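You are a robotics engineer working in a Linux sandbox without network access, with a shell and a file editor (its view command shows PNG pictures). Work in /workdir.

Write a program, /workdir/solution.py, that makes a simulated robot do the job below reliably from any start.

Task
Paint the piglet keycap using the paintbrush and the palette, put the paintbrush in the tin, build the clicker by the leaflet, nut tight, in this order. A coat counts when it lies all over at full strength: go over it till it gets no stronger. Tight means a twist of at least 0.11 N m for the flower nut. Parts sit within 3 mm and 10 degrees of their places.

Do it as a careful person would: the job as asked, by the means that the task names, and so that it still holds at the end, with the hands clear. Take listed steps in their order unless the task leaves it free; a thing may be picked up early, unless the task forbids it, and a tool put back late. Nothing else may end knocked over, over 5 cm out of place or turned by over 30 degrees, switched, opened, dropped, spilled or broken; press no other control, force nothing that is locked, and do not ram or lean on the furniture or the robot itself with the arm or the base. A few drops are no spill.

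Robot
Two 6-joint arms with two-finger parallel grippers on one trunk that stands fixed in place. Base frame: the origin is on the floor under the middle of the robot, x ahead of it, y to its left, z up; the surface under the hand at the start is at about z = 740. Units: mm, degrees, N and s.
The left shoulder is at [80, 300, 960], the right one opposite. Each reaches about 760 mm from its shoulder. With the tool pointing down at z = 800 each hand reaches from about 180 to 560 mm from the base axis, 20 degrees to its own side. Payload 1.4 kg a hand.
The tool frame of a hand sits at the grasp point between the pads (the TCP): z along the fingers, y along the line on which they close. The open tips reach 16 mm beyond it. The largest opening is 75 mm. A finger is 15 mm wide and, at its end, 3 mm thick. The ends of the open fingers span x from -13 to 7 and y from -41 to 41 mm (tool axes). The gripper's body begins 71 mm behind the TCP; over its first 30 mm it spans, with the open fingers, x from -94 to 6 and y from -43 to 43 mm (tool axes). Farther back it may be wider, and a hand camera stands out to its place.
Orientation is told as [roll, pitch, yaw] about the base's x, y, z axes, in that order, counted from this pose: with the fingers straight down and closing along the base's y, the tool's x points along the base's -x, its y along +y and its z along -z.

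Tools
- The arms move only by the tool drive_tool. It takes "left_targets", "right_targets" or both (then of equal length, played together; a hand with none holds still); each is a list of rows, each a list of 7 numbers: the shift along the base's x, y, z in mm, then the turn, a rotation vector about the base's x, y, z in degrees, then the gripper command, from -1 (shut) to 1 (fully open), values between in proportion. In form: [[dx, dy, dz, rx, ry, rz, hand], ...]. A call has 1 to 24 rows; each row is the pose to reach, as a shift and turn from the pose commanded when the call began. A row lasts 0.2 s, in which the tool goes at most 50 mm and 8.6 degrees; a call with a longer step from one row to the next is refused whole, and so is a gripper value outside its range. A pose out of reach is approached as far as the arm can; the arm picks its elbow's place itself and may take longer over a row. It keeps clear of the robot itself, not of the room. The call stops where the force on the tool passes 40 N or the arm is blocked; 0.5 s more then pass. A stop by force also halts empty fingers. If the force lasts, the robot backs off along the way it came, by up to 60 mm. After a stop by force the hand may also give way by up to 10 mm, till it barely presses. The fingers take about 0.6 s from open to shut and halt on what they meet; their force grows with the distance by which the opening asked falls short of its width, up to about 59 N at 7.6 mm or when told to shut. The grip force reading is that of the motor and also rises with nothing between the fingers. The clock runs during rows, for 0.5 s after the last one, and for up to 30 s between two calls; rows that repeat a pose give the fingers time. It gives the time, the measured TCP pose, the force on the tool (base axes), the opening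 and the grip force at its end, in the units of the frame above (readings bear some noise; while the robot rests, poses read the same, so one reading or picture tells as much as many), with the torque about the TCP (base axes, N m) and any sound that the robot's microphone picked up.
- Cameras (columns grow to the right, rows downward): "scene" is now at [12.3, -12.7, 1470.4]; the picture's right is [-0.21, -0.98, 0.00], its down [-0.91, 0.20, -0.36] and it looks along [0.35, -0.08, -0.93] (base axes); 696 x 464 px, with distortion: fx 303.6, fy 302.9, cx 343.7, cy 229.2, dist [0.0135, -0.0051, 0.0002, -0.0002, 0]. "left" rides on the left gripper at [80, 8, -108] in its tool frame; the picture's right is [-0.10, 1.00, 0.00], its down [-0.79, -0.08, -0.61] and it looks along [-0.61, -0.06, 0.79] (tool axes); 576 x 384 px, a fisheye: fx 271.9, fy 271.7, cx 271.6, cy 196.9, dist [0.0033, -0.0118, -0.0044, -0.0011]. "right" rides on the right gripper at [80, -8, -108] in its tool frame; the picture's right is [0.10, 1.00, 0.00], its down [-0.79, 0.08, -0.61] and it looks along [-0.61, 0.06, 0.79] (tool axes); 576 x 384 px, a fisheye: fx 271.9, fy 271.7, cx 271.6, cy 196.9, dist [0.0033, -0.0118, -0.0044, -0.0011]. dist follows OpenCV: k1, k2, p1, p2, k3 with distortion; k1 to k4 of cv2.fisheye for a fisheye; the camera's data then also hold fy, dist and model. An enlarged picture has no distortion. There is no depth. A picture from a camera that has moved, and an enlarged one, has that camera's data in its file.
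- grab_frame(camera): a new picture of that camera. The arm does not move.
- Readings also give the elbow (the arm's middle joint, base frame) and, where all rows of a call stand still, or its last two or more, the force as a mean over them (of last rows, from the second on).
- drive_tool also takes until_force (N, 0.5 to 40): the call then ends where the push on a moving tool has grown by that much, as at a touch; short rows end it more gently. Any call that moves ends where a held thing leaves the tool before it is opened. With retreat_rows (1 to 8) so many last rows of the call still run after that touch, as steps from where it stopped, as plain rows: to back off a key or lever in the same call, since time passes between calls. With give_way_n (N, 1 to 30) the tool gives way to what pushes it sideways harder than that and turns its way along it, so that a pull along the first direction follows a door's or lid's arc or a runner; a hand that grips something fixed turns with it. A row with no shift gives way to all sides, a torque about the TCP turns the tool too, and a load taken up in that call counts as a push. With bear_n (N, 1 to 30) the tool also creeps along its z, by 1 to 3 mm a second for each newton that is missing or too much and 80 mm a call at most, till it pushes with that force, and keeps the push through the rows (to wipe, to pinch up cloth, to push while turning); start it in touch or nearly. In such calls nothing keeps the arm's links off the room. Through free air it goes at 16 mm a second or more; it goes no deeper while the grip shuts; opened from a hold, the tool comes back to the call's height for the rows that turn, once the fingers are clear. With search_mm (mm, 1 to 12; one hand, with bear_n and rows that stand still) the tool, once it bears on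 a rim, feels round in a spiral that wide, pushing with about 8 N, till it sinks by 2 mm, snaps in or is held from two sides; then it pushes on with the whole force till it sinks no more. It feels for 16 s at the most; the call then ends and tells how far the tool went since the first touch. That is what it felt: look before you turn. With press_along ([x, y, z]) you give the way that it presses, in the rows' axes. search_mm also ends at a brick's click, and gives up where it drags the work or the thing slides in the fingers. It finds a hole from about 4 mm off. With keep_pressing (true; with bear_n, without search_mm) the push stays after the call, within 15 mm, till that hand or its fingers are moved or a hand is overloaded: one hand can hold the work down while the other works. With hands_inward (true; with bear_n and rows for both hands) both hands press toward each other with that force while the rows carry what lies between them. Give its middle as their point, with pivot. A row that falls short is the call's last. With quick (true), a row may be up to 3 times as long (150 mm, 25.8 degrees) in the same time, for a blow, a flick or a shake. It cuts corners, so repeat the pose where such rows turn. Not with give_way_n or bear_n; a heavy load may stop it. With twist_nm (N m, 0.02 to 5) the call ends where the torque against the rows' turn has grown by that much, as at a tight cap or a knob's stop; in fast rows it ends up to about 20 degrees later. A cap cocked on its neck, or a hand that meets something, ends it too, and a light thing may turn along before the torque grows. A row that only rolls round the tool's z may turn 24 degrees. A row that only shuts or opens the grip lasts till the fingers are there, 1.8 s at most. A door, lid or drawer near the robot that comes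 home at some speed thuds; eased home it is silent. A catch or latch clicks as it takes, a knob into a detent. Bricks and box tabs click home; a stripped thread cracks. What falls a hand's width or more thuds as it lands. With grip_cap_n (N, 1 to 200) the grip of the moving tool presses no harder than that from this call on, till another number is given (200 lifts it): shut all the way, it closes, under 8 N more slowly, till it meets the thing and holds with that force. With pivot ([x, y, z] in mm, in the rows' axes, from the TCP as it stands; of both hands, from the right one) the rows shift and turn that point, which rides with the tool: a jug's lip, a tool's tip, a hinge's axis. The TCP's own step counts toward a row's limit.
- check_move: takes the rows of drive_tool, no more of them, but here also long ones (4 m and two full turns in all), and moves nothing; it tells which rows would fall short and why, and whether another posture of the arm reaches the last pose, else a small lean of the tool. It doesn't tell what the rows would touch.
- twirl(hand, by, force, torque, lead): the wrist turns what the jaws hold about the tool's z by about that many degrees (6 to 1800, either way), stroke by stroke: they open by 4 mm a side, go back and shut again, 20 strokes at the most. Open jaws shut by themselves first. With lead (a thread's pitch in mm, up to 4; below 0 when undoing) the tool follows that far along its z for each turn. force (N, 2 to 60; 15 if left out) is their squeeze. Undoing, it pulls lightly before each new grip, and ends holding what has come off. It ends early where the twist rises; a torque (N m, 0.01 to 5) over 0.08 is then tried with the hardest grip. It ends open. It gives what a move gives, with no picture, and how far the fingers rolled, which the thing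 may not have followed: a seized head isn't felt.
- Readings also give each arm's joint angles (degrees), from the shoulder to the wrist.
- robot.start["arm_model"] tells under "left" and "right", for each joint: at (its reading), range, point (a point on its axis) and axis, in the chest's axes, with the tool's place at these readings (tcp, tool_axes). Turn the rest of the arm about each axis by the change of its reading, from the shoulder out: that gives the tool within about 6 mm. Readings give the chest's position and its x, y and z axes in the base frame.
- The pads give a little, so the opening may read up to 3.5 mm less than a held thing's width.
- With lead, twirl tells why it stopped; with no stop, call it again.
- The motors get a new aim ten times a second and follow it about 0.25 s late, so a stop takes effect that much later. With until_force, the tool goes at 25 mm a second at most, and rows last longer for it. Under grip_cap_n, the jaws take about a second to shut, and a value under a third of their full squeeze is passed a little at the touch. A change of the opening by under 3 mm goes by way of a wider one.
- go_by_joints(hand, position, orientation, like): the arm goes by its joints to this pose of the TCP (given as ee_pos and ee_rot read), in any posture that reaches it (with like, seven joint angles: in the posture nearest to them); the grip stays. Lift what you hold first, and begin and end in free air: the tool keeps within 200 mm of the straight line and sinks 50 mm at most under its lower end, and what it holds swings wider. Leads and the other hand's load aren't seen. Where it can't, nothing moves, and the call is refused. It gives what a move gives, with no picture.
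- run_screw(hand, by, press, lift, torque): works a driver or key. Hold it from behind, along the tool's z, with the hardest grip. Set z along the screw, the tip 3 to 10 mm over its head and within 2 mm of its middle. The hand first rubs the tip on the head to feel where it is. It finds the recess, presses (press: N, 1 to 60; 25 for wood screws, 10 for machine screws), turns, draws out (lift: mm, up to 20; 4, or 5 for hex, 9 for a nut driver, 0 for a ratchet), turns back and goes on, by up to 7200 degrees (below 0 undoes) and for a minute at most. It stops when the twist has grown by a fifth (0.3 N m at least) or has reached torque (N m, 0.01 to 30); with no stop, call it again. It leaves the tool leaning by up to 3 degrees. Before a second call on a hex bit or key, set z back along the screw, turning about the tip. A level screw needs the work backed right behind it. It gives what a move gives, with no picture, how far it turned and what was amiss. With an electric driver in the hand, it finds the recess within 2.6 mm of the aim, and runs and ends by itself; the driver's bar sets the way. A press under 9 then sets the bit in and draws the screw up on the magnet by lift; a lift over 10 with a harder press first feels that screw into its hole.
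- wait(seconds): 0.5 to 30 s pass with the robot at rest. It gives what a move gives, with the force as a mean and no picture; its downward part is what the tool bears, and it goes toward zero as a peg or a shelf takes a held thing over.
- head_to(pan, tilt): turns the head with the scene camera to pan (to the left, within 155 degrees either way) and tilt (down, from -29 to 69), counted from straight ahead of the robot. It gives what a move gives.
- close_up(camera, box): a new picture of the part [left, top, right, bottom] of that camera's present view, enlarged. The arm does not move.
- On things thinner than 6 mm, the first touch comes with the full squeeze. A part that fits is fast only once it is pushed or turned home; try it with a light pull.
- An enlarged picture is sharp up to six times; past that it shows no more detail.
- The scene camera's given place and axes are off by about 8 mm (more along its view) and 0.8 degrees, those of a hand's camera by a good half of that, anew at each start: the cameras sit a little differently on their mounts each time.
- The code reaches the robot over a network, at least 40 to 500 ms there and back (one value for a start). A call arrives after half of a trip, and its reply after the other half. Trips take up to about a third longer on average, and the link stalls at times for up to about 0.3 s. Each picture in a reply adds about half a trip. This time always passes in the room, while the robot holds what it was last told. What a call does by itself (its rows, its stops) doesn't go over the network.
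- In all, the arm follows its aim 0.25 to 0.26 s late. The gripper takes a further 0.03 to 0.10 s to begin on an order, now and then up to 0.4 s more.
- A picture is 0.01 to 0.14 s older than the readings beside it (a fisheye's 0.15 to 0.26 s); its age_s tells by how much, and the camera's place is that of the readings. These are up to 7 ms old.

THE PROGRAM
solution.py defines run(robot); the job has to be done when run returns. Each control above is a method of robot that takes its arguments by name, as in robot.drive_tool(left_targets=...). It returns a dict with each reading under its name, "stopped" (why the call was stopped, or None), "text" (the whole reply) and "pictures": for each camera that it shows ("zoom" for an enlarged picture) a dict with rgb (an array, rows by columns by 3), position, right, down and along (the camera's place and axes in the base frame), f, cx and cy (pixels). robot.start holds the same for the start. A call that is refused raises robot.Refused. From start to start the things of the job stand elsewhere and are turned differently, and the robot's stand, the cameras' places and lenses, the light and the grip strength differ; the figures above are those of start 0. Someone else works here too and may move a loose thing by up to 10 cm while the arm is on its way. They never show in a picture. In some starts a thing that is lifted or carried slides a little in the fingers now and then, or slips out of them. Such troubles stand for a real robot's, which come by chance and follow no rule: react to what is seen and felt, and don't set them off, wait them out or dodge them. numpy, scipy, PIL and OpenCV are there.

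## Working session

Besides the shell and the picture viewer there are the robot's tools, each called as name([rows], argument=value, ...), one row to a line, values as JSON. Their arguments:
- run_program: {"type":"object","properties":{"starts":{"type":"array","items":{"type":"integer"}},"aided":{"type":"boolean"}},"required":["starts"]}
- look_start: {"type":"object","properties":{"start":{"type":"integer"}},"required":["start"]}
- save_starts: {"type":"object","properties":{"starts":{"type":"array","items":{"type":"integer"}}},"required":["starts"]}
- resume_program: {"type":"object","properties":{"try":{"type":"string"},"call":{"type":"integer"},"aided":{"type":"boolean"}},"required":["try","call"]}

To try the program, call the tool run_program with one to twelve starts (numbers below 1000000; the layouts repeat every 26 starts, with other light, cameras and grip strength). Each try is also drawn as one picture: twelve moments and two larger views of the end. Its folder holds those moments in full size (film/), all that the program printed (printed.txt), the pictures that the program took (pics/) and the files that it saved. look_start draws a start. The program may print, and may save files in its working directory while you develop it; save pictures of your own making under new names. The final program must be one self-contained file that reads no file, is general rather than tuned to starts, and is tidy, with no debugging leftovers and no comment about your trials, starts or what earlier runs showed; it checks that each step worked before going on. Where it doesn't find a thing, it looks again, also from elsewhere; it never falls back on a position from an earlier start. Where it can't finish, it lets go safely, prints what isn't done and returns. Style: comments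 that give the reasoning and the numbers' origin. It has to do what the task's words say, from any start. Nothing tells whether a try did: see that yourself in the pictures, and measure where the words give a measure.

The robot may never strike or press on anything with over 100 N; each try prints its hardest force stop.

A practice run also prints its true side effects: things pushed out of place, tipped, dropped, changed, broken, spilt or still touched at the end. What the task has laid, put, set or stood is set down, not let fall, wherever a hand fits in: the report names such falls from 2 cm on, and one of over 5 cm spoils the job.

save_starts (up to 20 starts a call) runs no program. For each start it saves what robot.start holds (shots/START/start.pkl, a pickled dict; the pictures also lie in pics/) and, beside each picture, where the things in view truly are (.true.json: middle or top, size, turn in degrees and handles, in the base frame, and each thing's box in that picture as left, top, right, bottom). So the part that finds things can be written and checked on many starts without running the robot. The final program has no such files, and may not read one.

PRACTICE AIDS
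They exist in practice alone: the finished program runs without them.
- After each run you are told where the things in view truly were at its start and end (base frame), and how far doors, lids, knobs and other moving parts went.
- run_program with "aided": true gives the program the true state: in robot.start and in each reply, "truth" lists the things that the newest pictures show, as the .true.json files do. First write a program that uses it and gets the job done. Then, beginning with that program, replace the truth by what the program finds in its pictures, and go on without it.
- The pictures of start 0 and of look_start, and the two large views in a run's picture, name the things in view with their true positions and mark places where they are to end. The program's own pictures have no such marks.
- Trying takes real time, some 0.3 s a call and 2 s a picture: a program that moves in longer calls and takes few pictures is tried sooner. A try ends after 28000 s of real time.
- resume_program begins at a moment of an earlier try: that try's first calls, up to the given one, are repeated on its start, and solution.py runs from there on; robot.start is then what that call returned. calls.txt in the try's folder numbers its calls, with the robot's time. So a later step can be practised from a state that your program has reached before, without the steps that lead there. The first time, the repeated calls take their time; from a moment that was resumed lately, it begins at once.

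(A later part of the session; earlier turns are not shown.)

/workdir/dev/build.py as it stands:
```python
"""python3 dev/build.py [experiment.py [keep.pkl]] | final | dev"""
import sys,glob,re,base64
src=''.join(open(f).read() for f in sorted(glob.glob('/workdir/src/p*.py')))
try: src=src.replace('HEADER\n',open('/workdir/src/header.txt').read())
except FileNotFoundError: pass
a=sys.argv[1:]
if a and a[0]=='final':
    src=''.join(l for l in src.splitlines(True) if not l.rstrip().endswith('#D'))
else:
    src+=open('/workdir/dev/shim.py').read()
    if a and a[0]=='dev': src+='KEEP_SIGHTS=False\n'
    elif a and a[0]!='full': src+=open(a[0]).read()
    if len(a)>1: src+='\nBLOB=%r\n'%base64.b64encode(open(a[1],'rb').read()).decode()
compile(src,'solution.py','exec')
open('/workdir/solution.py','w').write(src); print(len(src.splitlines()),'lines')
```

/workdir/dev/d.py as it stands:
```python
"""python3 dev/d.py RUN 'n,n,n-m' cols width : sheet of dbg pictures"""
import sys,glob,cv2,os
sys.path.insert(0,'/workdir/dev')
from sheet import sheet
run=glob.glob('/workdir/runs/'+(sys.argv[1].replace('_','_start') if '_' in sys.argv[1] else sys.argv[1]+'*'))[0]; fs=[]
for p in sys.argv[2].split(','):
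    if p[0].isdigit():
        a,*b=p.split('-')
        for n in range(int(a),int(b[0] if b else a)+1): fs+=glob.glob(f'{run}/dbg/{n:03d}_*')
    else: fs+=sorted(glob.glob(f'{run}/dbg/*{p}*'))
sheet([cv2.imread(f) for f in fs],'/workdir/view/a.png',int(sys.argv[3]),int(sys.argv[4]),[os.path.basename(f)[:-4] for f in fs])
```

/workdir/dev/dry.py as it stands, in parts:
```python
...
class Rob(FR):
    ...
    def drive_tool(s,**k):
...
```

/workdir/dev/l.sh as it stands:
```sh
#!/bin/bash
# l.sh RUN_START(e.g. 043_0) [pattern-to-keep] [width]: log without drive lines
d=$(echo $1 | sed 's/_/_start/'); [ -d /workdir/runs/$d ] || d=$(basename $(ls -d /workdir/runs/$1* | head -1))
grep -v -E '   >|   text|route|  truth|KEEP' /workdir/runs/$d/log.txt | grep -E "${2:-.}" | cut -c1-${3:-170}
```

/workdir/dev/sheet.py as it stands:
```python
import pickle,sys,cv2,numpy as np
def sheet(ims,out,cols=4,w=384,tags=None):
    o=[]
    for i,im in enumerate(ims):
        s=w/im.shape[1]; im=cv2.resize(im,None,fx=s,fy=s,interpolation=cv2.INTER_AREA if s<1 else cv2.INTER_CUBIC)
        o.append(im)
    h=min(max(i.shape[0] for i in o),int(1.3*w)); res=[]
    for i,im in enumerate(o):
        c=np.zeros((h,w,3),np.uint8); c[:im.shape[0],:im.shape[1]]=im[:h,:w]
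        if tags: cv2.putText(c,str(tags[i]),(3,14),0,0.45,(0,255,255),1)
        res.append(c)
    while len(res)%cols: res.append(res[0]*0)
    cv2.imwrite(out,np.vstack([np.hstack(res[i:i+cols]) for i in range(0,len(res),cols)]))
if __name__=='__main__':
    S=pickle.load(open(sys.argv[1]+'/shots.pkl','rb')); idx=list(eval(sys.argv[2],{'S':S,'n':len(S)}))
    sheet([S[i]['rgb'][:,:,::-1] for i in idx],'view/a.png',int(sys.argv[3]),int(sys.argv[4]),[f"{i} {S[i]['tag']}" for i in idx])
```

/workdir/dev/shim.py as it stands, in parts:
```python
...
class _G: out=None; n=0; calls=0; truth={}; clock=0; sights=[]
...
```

resume_program(try="043_start10", call=396, aided=true)

```text
start 10: the program ran to its end; ended at 845 s after 4 calls; force stops 0; side effects: none; picture: runs/046_start10/film.png
truly, at the start (base frame, mm): paintbrush middle [415.0, -327.0, 762.0], turned 26.0 degrees; piglet keycap middle [336.0, 28.0, 747.0], turned 104.0 degrees; palette middle [384.0, -134.0, 745.0], turned -129.0 degrees; tin top [212.0, -326.0, 744.0], turned 95.0 degrees; clicker base middle [211.0, -26.0, 759.0], turned -91.0 degrees; clicker cover middle [502.0, 200.0, 744.0], turned 3.0 degrees; flower nut middle [266.0, 150.0, 747.0], turned -80.0 degrees; hen keycap middle [383.0, 111.0, 747.0], turned -66.0 degrees; cow keycap middle [434.0, -22.0, 747.0], turned -113.0 degrees; panda keycap middle [237.0, 208.0, 747.0], turned -152.0 degrees; brush rest middle [418.0, -331.0, 752.0], turned -64.0 degrees; tin middle [212.0, -326.0, 749.0], turned 95.0 degrees; leaflet middle [581.0, -103.0, 873.0], turned -90.0 degrees; first switch stem middle [212.0, 52.0, 774.0], slid to -0.0 (shut 0.0, open 3.0)
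truly, at the end (base frame, mm): paintbrush middle [212.0, -328.0, 749.0], turned 5.0 degrees; palette middle [384.0, -133.0, 745.0], turned -129.0 degrees; tin top [212.0, -326.0, 744.0], turned 95.0 degrees; clicker base middle [306.0, -86.0, 759.0], turned -121.0 degrees; clicker cover middle [306.0, -86.0, 762.0], turned -122.0 degrees; flower nut middle [261.0, -171.0, 778.0], turned -67.0 degrees; cow keycap middle [434.0, -22.0, 747.0], turned -113.0 degrees; fourth switch stem middle [288.0, -117.0, 774.0], slid to -0.0 (shut 0.0, open 3.0); third switch stem middle [308.0, -84.0, 774.0], slid to -0.0 (shut 0.0, open 3.0); second switch stem middle [327.0, -52.0, 774.0], slid to -0.0 (shut 0.0, open 3.0); tin middle [212.0, -326.0, 749.0], turned 95.0 degrees; brush rest middle [417.0, -330.0, 752.0], turned -64.0 degrees; leaflet middle [581.0, -103.0, 873.0], turned -90.0 degrees
truly, parts that move: first switch stem slides from 0 (shut) to 3 (open) mm: -0 at the start, -0 to -0 on the way, -0 at the end; fourth switch stem slides from 0 (shut) to 3 (open) mm: -0 at the start, -0 to -0 on the way, -0 at the end; third switch stem slides from 0 (shut) to 3 (open) mm: -0 at the start, -0 to -0 on the way, -0 at the end; second switch stem slides from 0 (shut) to 3 (open) mm: -0 at the start, -0 to -0 on the way, -0 at the end
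clock: 843.7
left_ee_pos: [246.4, -179.5, 809.0]
left_ee_rot: [1.3, -25.3, -73.9]
left_force: [-1.7, 2.0, 6.7]
left_mean force: [-0.42, 0.59, 6.78]
left_ft_torque: [0.01, -0.04, 0.05]
left_grip_width: 26.1
left_finger_force: 58.7
left_joint angles: [68.9, 48.0, 0.0, 77.0, 29.7, 89.1, -4.5]
left_elbow: [137.8, 97.7, 1138.3]
right_ee_pos: [282.4, -530.2, 932.6]
right_ee_rot: [3.2, 1.7, -48.3]
right_force: [0.1, 0.1, -0.1]
right_mean force: [0.23, -0.17, -0.3]
right_ft_torque: [-0.01, -0.07, -0.02]
right_grip_width: 33.5
right_finger_force: 0.0
right_joint angles: [-47.7, 22.5, 0.0, 88.7, 70.5, 86.8, 0.5]
right_elbow: [141.2, -391.1, 1205.0]
left joints allow a turn about the tool's z of: [30.0, -20.0]
the left tool went since the first touch: [-0.8, 0.3, 0.0]
chest position: [-0.1, -0.0, 960.0]
chest axes: [[1.0, 0.0, 0.0001], [0.0, 1.0, 0.0], [-0.0001, 0.0, 1.0]]
head pan, tilt: [0.0, 62.1]
{'name': 'flower nut', 'centre': [261.0, -164.0, 785.0], 'size': [27.0, 27.0, 14.0], 'yaw': -75.0, 'tilt': 5, 'foot_top_z': [777.0, 794.0]} {'name': 'clicker base', 'centre': [306.0, -86.0, 759.0], 'size': [215.0, 48.0, 38.0], 'yaw': -121.0, 'tilt': 0, 'foot_top_z': [740.0, 778.0]}
[247.6, -181.2, 810.9] [261.0, -171.0, 778.0] [306.0, -86.0, 759.0]
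```

```bash
cd /workdir; cat > dev/x27.py <<'EOF'

def experiment(robot):
    last=np.zeros(2)
    for r0,r1 in ((1.5,3.5),(3.5,5.5),(5.5,7)):
        a=np.radians(np.arange(22)*360/8); r=np.linspace(r0,r1,22)
        P=np.vstack([np.c_[r*np.cos(a),r*np.sin(a)],np.zeros((2,2))])
        q=robot.drive_tool(left_targets=[[float(x),float(y),0,0,0,0,-1] for x,y in P])
        robot.grab_frame(camera='left'); print(r1,q['left_ee_pos'],q['left_ee_rot'],q['left_force'],_G.truth['flower nut']['centre'],_G.truth['flower nut']['tilt'],_G.truth['clicker base']['centre'],_G.truth['clicker base']['yaw'])
EOF
python3 dev/build.py dev/x27.py; dev/l.sh 043_10 'left base|nut' | sed -n '12,22p'
```

```text
2260 lines
[382 807] at grasp left nut [ -0.71   2.19  19.91  -9.42 -12.97 -71.57] [-0.51 -0.85 -0.31  0.29 -0.05 -0.08] 
[385 810] in hand left nut 0.92 73 [ 0.1   0.38 -0.5  -0.32 -0.08 -0.12] [0.05 0.14 0.12 0.2  0.23 0.32] [ -3.95   0.22 -20.26   9.18  12.7   71.46] #147
[387 814] see left base share 0.61 seen 0.46 chi 4 [-2.04 -0.54 -1.88 -0.75  0.14  0.18] [0.29 0.36 0.57 0.41 0.49 0.28] #148
[389 815] in hand left nut 0.80 63 [-0.07  0.35  0.32  0.21  0.14  0.09] [0.06 0.17 0.13 0.21 0.22 0.34] [ -4.2    0.26 -19.84   9.28  12.97  71.55] #149
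[390 815] see left base share 0.69 seen 0.47 chi 10 [-1.18  0.62 -0.18 -0.57 -0.1   0.19] [0.2  0.26 0.4  0.37 0.36 0.22] #150
[394 823] hover nut [ -0.2   -0.06  41.35   0.01   0.16 120.08] 
[396 826] in hand left nut 0.87 69 [ 0.    0.09  0.11 -0.   -0.03  0.05] [0.06 0.17 0.14 0.21 0.23 0.34] [ -4.24   0.28 -19.73   9.3   12.95  71.58] #151
[396 826] TROUBLE put the nut on the nut has missed the stud 
[398 829] STEP put the nut on 
[400 831] see left base share 0.69 seen 0.44 chi 5 [ 0.35 -1.01  0.54 -0.43  0.59  0.23] [0.19 0.33 0.51 0.41 0.36 0.23] #152
[402 832] in hand left nut 0.86 68 [ 0.01 -0.27 -0.27 -0.06  0.28  0.07] [0.05 0.16 0.13 0.2  0.24 0.35] [ -4.05   0.2  -20.06   9.08  13.16  71.68] #153
```

resume_program(try="043_start10", call=396, aided=true)

```text
start 10: the program ran to its end; ended at 842 s after 6 calls; force stops 0; side effects: ck nut is still touched; picture: runs/047_start10/film.png
truly, at the start (base frame, mm): paintbrush middle [415.0, -327.0, 762.0], turned 26.0 degrees; piglet keycap middle [336.0, 28.0, 747.0], turned 104.0 degrees; palette middle [384.0, -134.0, 745.0], turned -129.0 degrees; tin top [212.0, -326.0, 744.0], turned 95.0 degrees; clicker base middle [211.0, -26.0, 759.0], turned -91.0 degrees; clicker cover middle [502.0, 200.0, 744.0], turned 3.0 degrees; flower nut middle [266.0, 150.0, 747.0], turned -80.0 degrees; hen keycap middle [383.0, 111.0, 747.0], turned -66.0 degrees; cow keycap middle [434.0, -22.0, 747.0], turned -113.0 degrees; panda keycap middle [237.0, 208.0, 747.0], turned -152.0 degrees; brush rest middle [418.0, -331.0, 752.0], turned -64.0 degrees; tin middle [212.0, -326.0, 749.0], turned 95.0 degrees; leaflet middle [581.0, -103.0, 873.0], turned -90.0 degrees; first switch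 stem middle [212.0, 52.0, 774.0], slid to -0.0 (shut 0.0, open 3.0)
truly, at the end (base frame, mm): paintbrush middle [212.0, -328.0, 749.0], turned 5.0 degrees; palette middle [384.0, -133.0, 745.0], turned -129.0 degrees; tin top [212.0, -326.0, 744.0], turned 95.0 degrees; clicker base middle [306.0, -86.0, 759.0], turned -121.0 degrees; clicker cover middle [306.0, -86.0, 762.0], turned -122.0 degrees; flower nut middle [261.0, -165.0, 785.0], turned -74.0 degrees; cow keycap middle [434.0, -22.0, 747.0], turned -113.0 degrees; fourth switch stem middle [288.0, -117.0, 774.0], slid to -0.0 (shut 0.0, open 3.0); third switch stem middle [307.0, -84.0, 774.0], slid to -0.0 (shut 0.0, open 3.0); second switch stem middle [327.0, -52.0, 774.0], slid to -0.0 (shut 0.0, open 3.0); first switch stem middle [347.0, -19.0, 774.0], slid to -0.0 (shut 0.0, open 3.0); tin middle [212.0, -326.0, 749.0], turned 95.0 degrees; brush rest middle [417.0, -330.0, 752.0], turned -64.0 degrees; leaflet middle [581.0, -103.0, 873.0], turned -90.0 degrees
truly, parts that move: first switch stem slides from 0 (shut) to 3 (open) mm: -0 at the start, -0 to -0 on the way, -0 at the end; fourth switch stem slides from 0 (shut) to 3 (open) mm: -0 at the start, -0 to -0 on the way, -0 at the end; third switch stem slides from 0 (shut) to 3 (open) mm: -0 at the start, -0 to -0 on the way, -0 at the end; second switch stem slides from 0 (shut) to 3 (open) mm: -0 at the start, -0 to -0 on the way, -0 at the end
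3.5 [248.5, -180.3, 809.2] [0.3, -20.6, -72.6] [0.5, -1.9, 2.3] [261.0, -163.0, 785.0] 0 [306.0, -86.0, 759.0] -121.0
5.5 [249.5, -181.0, 809.6] [0.5, -21.0, -72.5] [1.3, -7.8, 2.5] [262.0, -164.0, 785.0] 1 [306.0, -86.0, 759.0] -121.0
7 [248.9, -181.9, 809.4] [0.7, -21.0, -72.6] [-0.5, -0.7, 2.0] [261.0, -165.0, 785.0] 1 [306.0, -86.0, 759.0] -121.0
```

```bash
cd /workdir; python3 dev/d.py 043_10 '148-151' 2 700
```

```text
(no output)
```

View /workdir/view/a.png

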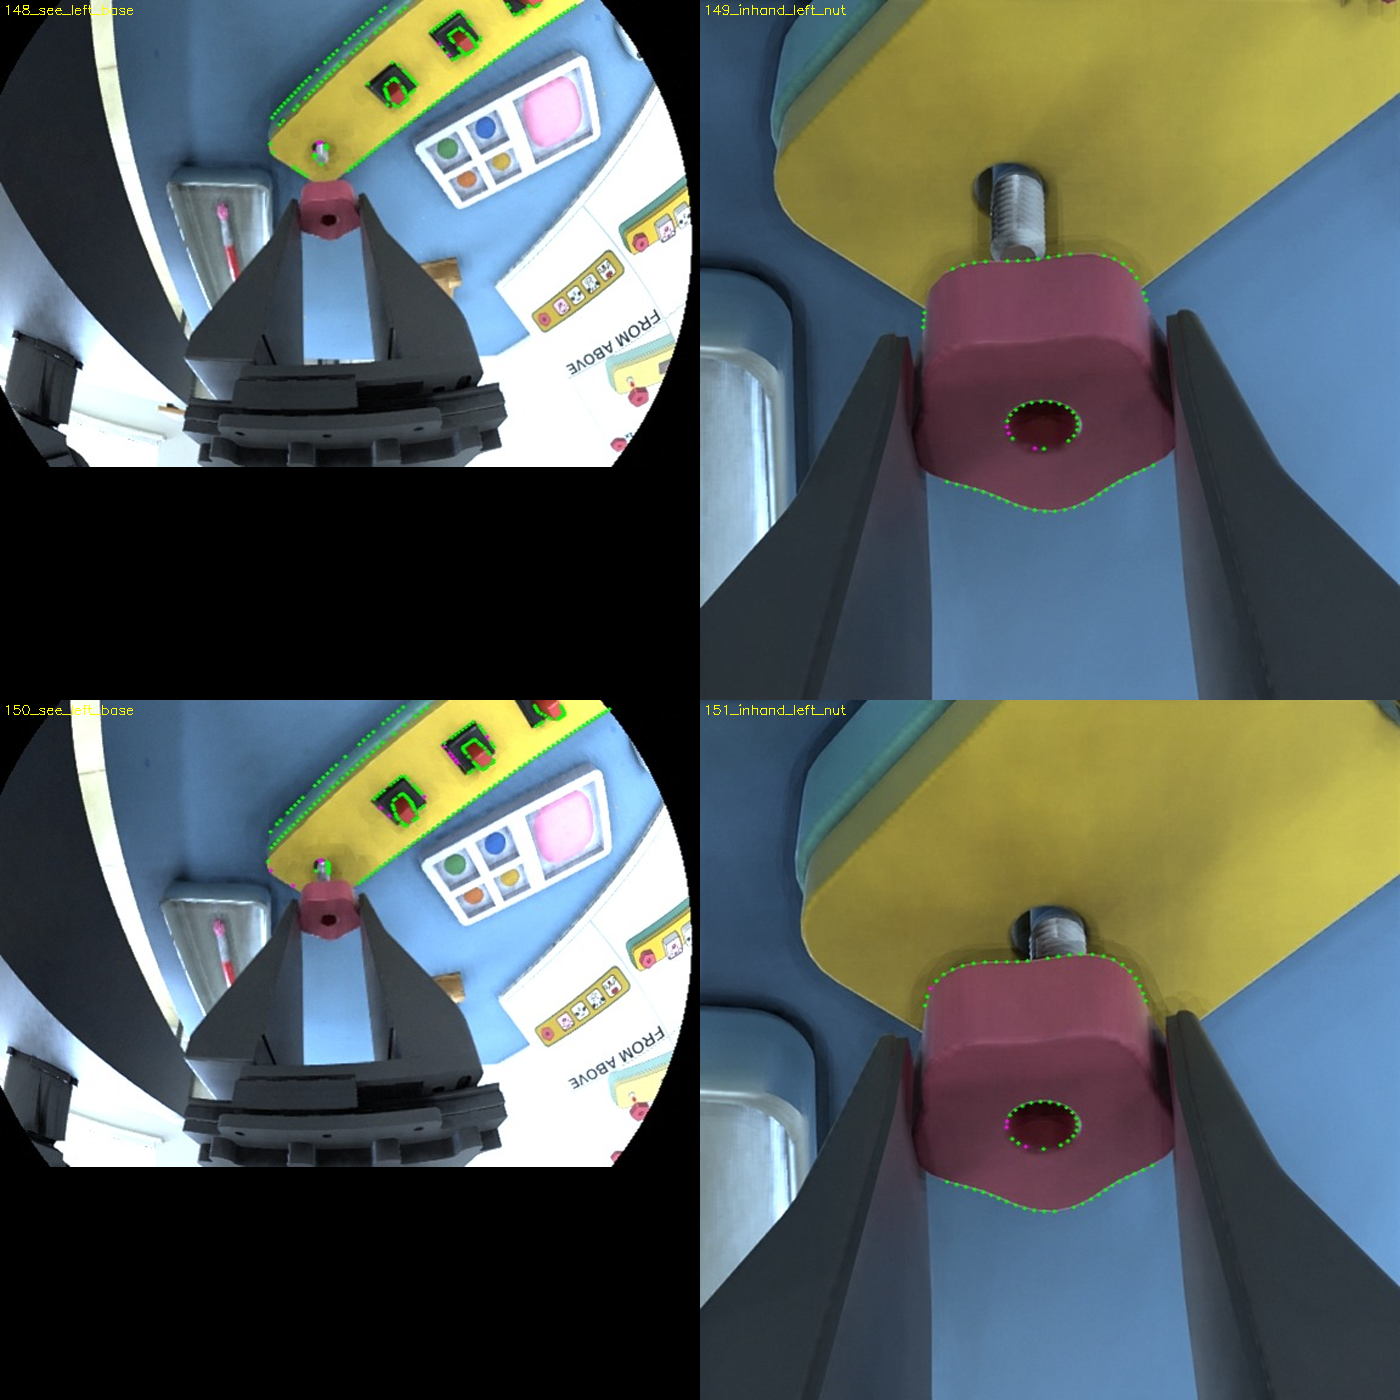

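```bash
cd /workdir; wc -l src/*; cat src/p1*; cat src/p2*
```

```text
   149 src/p1_geometry.py
   308 src/p2_shapes.py
   251 src/p3_vision.py
   270 src/p4_senses.py
   231 src/p5_motion.py
   395 src/p6_handling.py
   227 src/p7_painting.py
   257 src/p8_building.py
    73 src/p9_job.py
  2161 total
"""Paint the piglet keycap, lay the brush in the tin and build the clicker.

HEADER
"""
import functools
import itertools
from typing import NamedTuple

import cv2
import numpy as np
from scipy.ndimage import gaussian_filter1d
from scipy.optimize import least_squares
from scipy.spatial import Delaunay

TABLE_Z = 740.0
SIDE = {"left": 1.0, "right": -1.0}


class Trouble(Exception):
    """Something went wrong in a step, which may be tried again; the text says what."""


# ---------------------------------------------------------------------------------------------
# Poses (4 x 4 matrices; mm and degrees)
# ---------------------------------------------------------------------------------------------

def turn(vector):
    """The 4 x 4 turn about a rotation vector."""
    pose = np.eye(4)
    pose[:3, :3] = cv2.Rodrigues(np.radians(np.asarray(vector, float)))[0]
    return pose


def rx(angle):
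    return turn((angle, 0, 0))


def ry(angle):
    return turn((0, angle, 0))


def rz(angle):
    return turn((0, 0, angle))


def at(x, y, z):
    pose = np.eye(4)
    pose[:3, 3] = x, y, z
    return pose


def up(height):
    return at(0, 0, height)


def on_table(x, y, yaw):
    return at(x, y, TABLE_Z) @ rz(yaw)


def inv(pose):
    return np.linalg.inv(pose)


def apply(pose, points):
    return np.asarray(points, float) @ pose[:3, :3].T + pose[:3, 3]


def to_pose(six):
    """A shift and a rotation vector as a pose."""
    return at(*six[:3]) @ turn(six[3:])


def to_six(pose):
    return np.r_[pose[:3, 3], np.degrees(cv2.Rodrigues(pose[:3, :3].copy())[0][:, 0])]


def gap(start, end):
    """Where `end` lies in the frame of `start`."""
    return to_six(inv(start) @ end)


def shift_between(start, end):
    """The shift and turn in the base's axes, as drive_tool takes them."""
    return np.r_[end[:3, 3] - start[:3, 3], to_six(end @ inv(start))[3:]]


def yaw_of(pose):
    return np.degrees(np.arctan2(pose[1, 0], pose[0, 0]))


def tilt_of(pose):
    return np.degrees(np.arccos(np.clip(pose[2, 2], -1, 1)))


def norm(vectors):
    return np.linalg.norm(vectors, axis=-1)


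def unit(vectors):
    return vectors / (norm(vectors)[..., None] + 1e-12)


# ---------------------------------------------------------------------------------------------
# Arm kinematics. The lengths are those of robot.start["arm_model"]. The joints are counted as
# swing, shoulder, elbow, wrist pitch, wrist tilt and roll, alike for both arms.
# ---------------------------------------------------------------------------------------------

DOWN = np.diag([-1.0, 1.0, -1.0, 1.0])      # the tool with its fingers straight down
SHOULDER_OUT, UPPER_ARM, FOREARM, ELBOW_BEND, WRIST_DROP = 20.0, 264.0, 252.24, 13.76, 74.3
WRIST_TO_TCP = at(44.0, 0.0, 166.0)


def arm_root(side):
    return at(60.0, 300.0 * SIDE[side], 960.0)


def arm_frames(side, q):
    """The frames of the elbow, the wrist's pitch joint and the tool."""
    elbow = arm_root(side) @ rz(q[0]) @ at(SHOULDER_OUT, 0, 0) @ ry(q[1]) @ up(UPPER_ARM)
    wrist = elbow @ ry(q[2] - ELBOW_BEND) @ up(FOREARM) @ ry(q[3] + ELBOW_BEND - 180)
    return elbow, wrist, wrist @ up(-WRIST_DROP) @ rx(q[4]) @ rz(q[5]) @ DOWN @ WRIST_TO_TCP


def forward(side, q):
    return arm_frames(side, q)[2]


def inverse(side, tool):
    """The joint angles with the elbow up; out of reach, the arm is stretched."""
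    wrist = inv(arm_root(side)) @ tool @ inv(WRIST_TO_TCP) @ DOWN
    swing = np.degrees(np.arctan2(wrist[1, 3], wrist[0, 3]))
    m = rz(-swing) @ wrist
    pitch = np.arctan2(m[0, 2], m[2, 2])
    out = m[0, 3] - SHOULDER_OUT + WRIST_DROP * np.sin(pitch)
    high = m[2, 3] + WRIST_DROP * np.cos(pitch)
    cosine = (out ** 2 + high ** 2 - UPPER_ARM ** 2 - FOREARM ** 2) / (2 * UPPER_ARM * FOREARM)
    cosine = min(1.0, max(-1.0, cosine))
    bend = np.arccos(cosine)
    shoulder = np.degrees(np.arctan2(out, high)
                          - np.arctan2(FOREARM * np.sin(bend), UPPER_ARM + FOREARM * cosine))
    elbow = np.degrees(bend) + ELBOW_BEND
    return np.array([swing, shoulder, elbow, np.degrees(pitch) + 180 - shoulder - elbow,
                     np.degrees(np.arcsin(-m[1, 2])), np.degrees(np.arctan2(m[1, 0], m[1, 1]))])


def joint_room(q):
    """Degrees left to the nearest joint limit; an elbow under 30 is too nearly straight."""
    return min(q[2] - 30, 175 - q[2], 88 - abs(q[3]), 88 - abs(q[4]), 118 - abs(q[5]))


# ---------------------------------------------------------------------------------------------
# The things as the cameras see them. Each has its frame at the middle of its underside, x along
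# its length. All sizes are measured on the parts in enlarged pictures.
# ---------------------------------------------------------------------------------------------

SECTION_POINTS = 12


class Shape:
    """A thing's outline as short edge pieces.

    A piece has a direction and a cross-section; the point of the section that stands out
    farthest as seen from the camera lies on the outline. `contrast` is the mix of red, green and
    blue, or the lesser of two mixes, that is higher inside the outline than outside. Solids hide
    the pieces of lower layers.
    """

    def __init__(self):
        self.sections = np.zeros((0, SECTION_POINTS, 3))
        self.directions = np.zeros((0, 3))
        self.contrasts = np.zeros((0, 2, 3))
        self.layers = np.zeros(0)
        self.solids = []

    def add_pieces(self, sections, directions, contrast, layer):
        count = len(sections)
        pick = np.linspace(0, sections.shape[1] - 1, SECTION_POINTS).round().astype(int)
        self.sections = np.concatenate([self.sections, sections[:, pick]])
        self.directions = np.vstack([self.directions, np.broadcast_to(directions, (count, 3))])
        self.contrasts = np.vstack([self.contrasts, np.broadcast_to(contrast, (count, 2, 3))])
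        self.layers = np.r_[self.layers, np.full(count, layer)]

    def add_slab(self, outline, low, high, contrast, layer=0, top=0.0, foot=0.0, walls=False):
        """An outline drawn up from low to high, with its top and foot edges rounded."""
        along = unit(np.roll(outline, -1, 0) - np.roll(outline, 1, 0))
        inward = np.cross((0, 0, 1), along)
        arc = np.linspace(0, np.pi / 2, SECTION_POINTS // 2)
        inset = np.r_[foot * (1 - np.cos(arc)), top * (1 - np.cos(arc))]
        height = np.r_[low + foot * (1 - np.sin(arc)), high - top * (1 - np.sin(arc))]
        sections = outline[:, None] + inward[:, None] * inset[:, None]
        sections[..., 2] = height
        self.add_pieces(sections, along, contrast, layer)
        self.solids.append((sections[:, [0, 5, 6, 9, 11]].reshape(-1, 3), layer))
        if walls:
            # Tall, narrow parts show mostly their upright edges.
            heading = np.radians(np.arange(15, 360, 30))
            outermost = outline[(outline[:, :2] @ [np.cos(heading), np.sin(heading)]).argmax(0)]
            rings = np.array([outermost + (0, 0, z) for z in np.arange(low + 1, high - top, 1.5)])
            for way in (1, -1):
                self.add_pieces(rings, (0, 0, way), contrast, layer)
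        return self

    def add_rim(self, outline, height, contrast, layer=0):
        """A flat outline that hides nothing: a hole's mouth or a patch of colour."""
        along = unit(np.roll(outline, -1, 0) - np.roll(outline, 1, 0))
        self.add_pieces(outline[:, None] + (0, 0, height), along, contrast, layer)
        return self

    def add_dome(self, middle, a, b, angle, height, contrast):
        around = np.linspace(0, 2 * np.pi, int(8 + 3 * (a + b)), endpoint=False)[:, None]
        rise = np.linspace(0, 1.3, SECTION_POINTS)
        sections = np.stack(np.broadcast_arrays(a * np.cos(around) * np.cos(rise),
                                                b * np.sin(around) * np.cos(rise),
                                                height * np.sin(rise)), -1)
        along = unit(np.c_[-a * np.sin(around), b * np.cos(around), 0 * around])
        self.add_pieces(apply(at(*middle) @ rz(angle), sections), apply(rz(angle), along),
                        contrast, 0)

    def add_line(self, start, end, contrast, spacing=1.5):
        """A straight edge, with the thing on its left as the camera sees it."""
        start, end = np.array(start, float), np.array(end, float)
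        points = np.linspace(start, end, max(4, int(norm(end - start) / spacing)))[1:-1]
        self.add_pieces(points[:, None], unit(end - start), contrast, 0)

    def add_rod(self, xs, radii, contrast):
        """A round rod along x."""
        x = np.arange(xs[0] + 1, xs[-1] - 0.9, 2.0)
        radius = np.interp(x, xs, radii)[:, None]
        arc = np.radians(np.linspace(-55, 55, SECTION_POINTS))
        for way in (1, -1):
            sections = np.stack(np.broadcast_arrays(x[:, None], -way * radius * np.cos(arc),
                                                    radius * np.sin(arc)), -1)
            self.add_pieces(sections, (way, 0, 0), contrast, 0)

    def add_shape(self, other, pose, layer=0, edges=True):
        if edges:
            self.sections = np.concatenate([self.sections, apply(pose, other.sections)])
            self.directions = np.vstack([self.directions, other.directions @ pose[:3, :3].T])
            self.contrasts = np.vstack([self.contrasts, other.contrasts])
            self.layers = np.r_[self.layers, other.layers + layer]
        self.solids += [(apply(pose, points), own + layer) for points, own in other.solids]
        return self

    def points(self):
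        return self.sections.reshape(-1, 3)


def rounded(length, width, radius, spacing, x=0.0):
    """Evenly spaced points round a rectangle with rounded corners, anticlockwise."""
    angle = np.radians(np.concatenate([np.linspace(a, a + 90, 16) for a in (0, 90, 180, 270)]))
    corner = np.repeat([(1, 1), (-1, 1), (-1, -1), (1, -1)], 16, 0)
    path = (corner * (length / 2 - radius, width / 2 - radius)
            + radius * np.c_[np.cos(angle), np.sin(angle)])
    path = np.vstack([path, path[0]])
    run = np.r_[0, np.cumsum(norm(np.diff(path, axis=0)))]
    where = np.linspace(0, run[-1], 4 * int(run[-1] / spacing / 4 + 1), endpoint=False)
    return np.c_[x + np.interp(where, run, path[:, 0]), np.interp(where, run, path[:, 1]),
                 0 * where]


# Contrasts against the blue table; each is about nil for the table's own colour, so that a
# shadow's edge does not count.
PALE, GREEN, YELLOW, RED = (1, 0, -0.6), (0, 1, -0.85), (0.5, 0.5, -0.7), (1, -0.5, -0.2)
WHITE = (PALE, (-0.14, 0, 0.46))        # nil for the yellow cover as well
DARK, RED_ON_PALE, HANDLE = (-0.33, -0.33, -0.33), (0, -0.5, -0.5), (1, -0.7, -0.3)

SWITCH_X = (-78.0, -40.0, -2.0, 36.0)
STUD_X = 85.0
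BASE_TOP, HOUSING_TOP, STEM_TOP, STUD_TOP = 18.0, 28.0, 40.0, 37.8
COVER_HEIGHT, CAP_HEIGHT, NUT_HEIGHT = 8.0, 13.5, 14.0
BRUSH_RADIUS, BRUSH_TIP = 4.4, 97.0         # the tip from the middle
FERRULE = np.array([(53.0, 0, 8.7), (83.0, 0, 7.4)])        # the top of its two ends
COAT = 0.9                                  # how thick the paint lies
POOL_X = -30.0                              # the pink pool in the palette

# The leaflet's order from the far end to the nut, every face with its top to the base's +y.
CAPS = ("hen", "cow", "panda", "piglet")
COVER_TOP, CAP_SEAT = BASE_TOP + COVER_HEIGHT, 34.0
SEATS = {"cover": up(BASE_TOP), "nut": at(STUD_X, 0, COVER_TOP),
         **{animal: at(x, 0, CAP_SEAT) for x, animal in zip(SWITCH_X, CAPS)}}

# The raised marks of each face: x (mirrored where not nil), y, half axes, angle, height and how
# much they darken the green channel.
FACES = {
    "hen": [(4.0, 8.4, 2.5, 3.7, -23, 1.55, 1), (0, 9.2, 2.24, 4.1, 0, 1.8, 1),
            (1.2, -8.0, 1.24, 2.2, 0, 0.75, 1), (5.5, -1.0, 1.44, 1.66, 0, 0.8, 1),
            (0, -3.4, 2.94, 2.34, 0, 1.4, 0.35)],
    "cow": [(10.1, 6.9, 4.4, 3.05, 42, 1.7, 1), (4.6, 0.5, 1.15, 1.32, 0, 0.8, 1)],
    "panda": [(8.5, 1.0, 4.3, 3.2, -35, 1.25, 1), (0, -2.5, 1.93, 1.35, 0, 0.8, 1),
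              (3.0, 8.0, 1.14, 1.14, 0, 0.8, 1), (0, 8.5, 1.15, 1.53, 0, 0.8, 1)],
    "piglet": [(6.0, 1.0, 1.12, 1.3, 0, 0.75, 1), (0, -4.0, 4.3, 3.15, 0, 1.2, 0.45),
               (0, 9.0, 2.9, 1.6, 0, 1.0, 0.45)],
}


def face_marks(animal):
    for x, y, a, b, angle, height, ink in FACES[animal]:
        for mirror in (1, -1) if x else (1,):
            yield mirror * x, y, a, b, mirror * angle, height, ink


def cap_shape(animal=None, painted=()):
    """painted: the walls that bear a coat, each by the turn that takes the -x wall to it."""
    shape = Shape().add_slab(rounded(29, 29, 4.5, 1.0), 0, CAP_HEIGHT, WHITE, top=2.8)
    for yaw in painted:     # a coat stands out beyond the wall's rounded edges
        sections = apply(rz(-yaw), shape.sections)
        coated = sections[:, 0, 0] < -13.4
        sections[coated, :, 0] = -14.5 - COAT
        sections[coated, :, 2] = np.linspace(-0.7, 12.3, SECTION_POINTS)
        shape.sections = apply(rz(yaw), sections)
        shape.directions[coated] = apply(rz(yaw), (0, -1, 0))
    for x, y, a, b, angle, height, _ in face_marks(animal) if animal else ():
        shape.add_dome((x, y, CAP_HEIGHT), a, b, angle, height, RED_ON_PALE)
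    return shape


def base_shape(parts=()):
    """The base with the parts that have been built on to it."""
    shape = Shape().add_slab(rounded(215, 48, 10, 3), 2, BASE_TOP, GREEN, top=2, foot=1.5)
    covered = "cover" in parts
    for x, animal in zip(SWITCH_X, CAPS):
        if animal not in parts:
            if covered:     # the dark housing and the hole round it show as one
                shape.add_slab(rounded(17.3, 17.3, 1, 2, x), COVER_TOP, HOUSING_TOP, (0, -1, 0), 2,
                               top=2)
            else:
                shape.add_slab(rounded(15.6, 15.6, 1, 2, x), BASE_TOP, HOUSING_TOP, (0, -1, 0), 2,
                               top=1, walls=True)
            shape.add_slab(rounded(6.5, 6.5, 0.5, 1.2, x), HOUSING_TOP, STEM_TOP, (1, -1, 0), 3,
                           top=0.5, walls=True)
    if "nut" not in parts:
        shape.add_slab(rounded(6, 6, 3, 1.2, STUD_X), COVER_TOP + 0.5, STUD_TOP,
                       (0, -0.6, 0.4) if covered else (1, -1, 0.3), 2, top=1.5, walls=True)
    # The nut may be turned any way, and the caps hide one another; so these only hide.
    for name in parts:
        part = cap_shape() if name in CAPS else nut_shape() if name == "nut" else cover_shape()
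        shape.add_shape(part, SEATS[name], 1 if name == "cover" else 4, edges=name == "cover")
    return shape


def cover_shape(holes=False):
    shape = Shape().add_slab(rounded(211, 44, 9, 3), 0, COVER_HEIGHT, YELLOW, top=0.8)
    if holes:
        for x in SWITCH_X:
            shape.add_rim(rounded(17.3, 17.3, 0.1, 2, x), COVER_HEIGHT, (-0.6, -0.6, 0.4))
        shape.add_rim(rounded(7.6, 7.6, 3.8, 1.2, STUD_X), COVER_HEIGHT, (-0.6, -0.6, 0.4))
    return shape


def nut_shape():
    """Five lobes, one of them along +x, on a narrow collar that is hidden from above."""
    around = np.linspace(0, 2 * np.pi, 80, endpoint=False)
    reach = 12.88 + 0.92 * np.cos(5 * around)
    outline = np.c_[reach * np.cos(around), reach * np.sin(around), 0 * around]
    shape = Shape().add_slab(outline, 3.6, NUT_HEIGHT, RED, top=0.4, foot=0.4)
    return shape.add_rim(rounded(6.86, 6.86, 3.43, 1), NUT_HEIGHT, (-1, -0.3, -0.3))


def brush_shape():
    """The red handle and the ferrule, the tip toward +x."""
    shape = Shape()
    shape.add_rod((-100, -75, -50, -25, 0, 25, 53), (2.5, 3.2, 3.7, 4.0, 4.3, 4.4, 4.3), HANDLE)
    shape.add_rod((53, 83), (4.3, 3.0), PALE)
    shape.add_line((53, -3, 3), (53, 3, 3), HANDLE, 0.6)
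    shape.add_line((-100, 2, 0), (-100, -2, 0), HANDLE, 0.6)
    return Shape().add_shape(shape, up(BRUSH_RADIUS))


def palette_shape():
    """The flat top with the mouths of its wells; the walls are too dim to tell from the table."""
    shape = Shape().add_rim(rounded(126, 72, 6, 3), 10, (0.5, 0.3, 0))
    shape.add_rim(rounded(52, 60, 0.1, 3, POOL_X), 10, (0, -0.7, -0.3))
    for x, y in itertools.product((18, 46), (-16.5, 16.5)):
        shape.add_rim(rounded(22, 27, 0.1, 4, x) + (0, y, 0), 10, DARK)
    return shape


def leaflet_shape():
    """The sheet, from the middle of its foot; it leans away along +x."""
    shape, top = Shape(), (LEAFLET_LEAN * 265, 0, 265)
    shape.add_line((0, 210, 0), (0, -210, 0), PALE, 6)
    shape.add_line((0, -210, 0), np.multiply(top, 0.3) + (0, -210, 0), PALE, 6)
    shape.add_line(np.multiply(top, 0.3) + (0, 210, 0), (0, 210, 0), PALE, 6)
    return shape


LEAFLET_LEAN = 0.5      # mm back for each mm up


class Kind:
    """What is known of a thing beforehand.

    size is its box. It is searched for by its patches (length, width, middle along x, colours),
    turned by each of yaws; they look the same if the thing lies in one of the ways `others`.
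    The thing itself looks the same after a turn by `period`. Its underside lies at one of the
    heights `lifts` over the table.
    """

    def __init__(self, shape, size, patches, yaws, others=(rz(0),), period=360, lifts=(0.0,)):
        self.shape, self.size, self.patches, self.yaws = shape, np.array(size, float), patches, yaws
        self.others, self.period, self.lifts = others, period, lifts

    def corners(self):
        return np.array(list(itertools.product((-0.5, 0.5), (-0.5, 0.5), (0, 1)))) * self.size


def cap_kind(animal, painted=()):
    return Kind(cap_shape(animal, painted), (29, 29, CAP_HEIGHT + 1.5),
                [(29, 29, 0, ["white", "pink", "rose"])], range(0, 90, 15))


EITHER_WAY = (rz(0), rz(180))
REDS = ["pink", "rose", "red"]
KINDS = {
    "base": Kind(base_shape(), (215, 48, STEM_TOP), [(215, 48, 0, ["green"])], range(0, 180, 4),
                 EITHER_WAY),
    "cover": Kind(cover_shape(True), (211, 44, COVER_HEIGHT), [(211, 44, 0, ["yellow", "wood"])],
                  range(0, 180, 4), EITHER_WAY),
    "leaflet": Kind(leaflet_shape(), (60, 420, 0), [(30, 420, 15, ["white"])], range(-20, 21, 2)),
    "tin": Kind(Shape().add_rim(rounded(250, 70, 8.4, 4), 18, PALE), (250, 70, 18),
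                [(250, 70, 0, ["white"])], range(0, 180, 4), period=180),
    "palette": Kind(palette_shape(), (126, 72, 10),
                    [(126, 72, 0, ["white", "pink"]), (40, 46, POOL_X, REDS)], range(0, 360, 8)),
    # The brush lies on its rest, in the tin or on the table.
    "brush": Kind(brush_shape(), (200, 9, 9), [(153, 6, -23.5, REDS)], range(0, 180, 3),
                  [at(x, 0, 0) @ way for x in (-8, 0, 8) for way in (rz(0), rz(180) @ at(47, 0, 0))],
                  lifts=(17.6, 0.0)),
    "nut": Kind(nut_shape(), (27.6, 27.6, NUT_HEIGHT), [(23, 23, 0, REDS)], (0,),
                [rz(angle) for angle in (0, 18, 36, 54)], period=72),
    **{animal: cap_kind(animal) for animal in CAPS},
}
BLANK_CAP = cap_shape()

# Cross-sections of a finger from its tip back: z, the rear edge's x and the thickness. The edge
# on the camera's side runs straight.
FINGER = [(15.6, -5.0, 3.0), (-11.0, -27.0, 7.7), (-40.4, -72.0, 20.0), (-66.0, -90.0, 26.0)]
FINGER_FRONT = 6.3


def finger_solids(width):
    """Both fingers as convex pieces in the tool's frame."""
    return [np.array([(x, way * (width / 2 + y), z) for z, rear, thick in sections
                      for x in (FINGER_FRONT, rear) for y in (0, thick)])
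            for way in (1, -1) for sections in zip(FINGER, FINGER[1:])]


def fingers_shape(width):
    """The edges that outline the open fingers in the hand's own camera."""
    shape = Shape()
    for way in (1, -1):
        inner = [(rear, way * width / 2, z) for z, rear, _ in FINGER[1::-1]]
        outer = [(FINGER_FRONT, way * (width / 2 + thick), z) for z, _, thick in FINGER[:3]]
        path = (inner + [(FINGER_FRONT, way * width / 2, FINGER[0][0])] + outer)[::-way]
        for start, end in zip(path, path[1:]):
            shape.add_line(start, end, DARK, norm(np.subtract(start, end)) / 12)
    return shape
```

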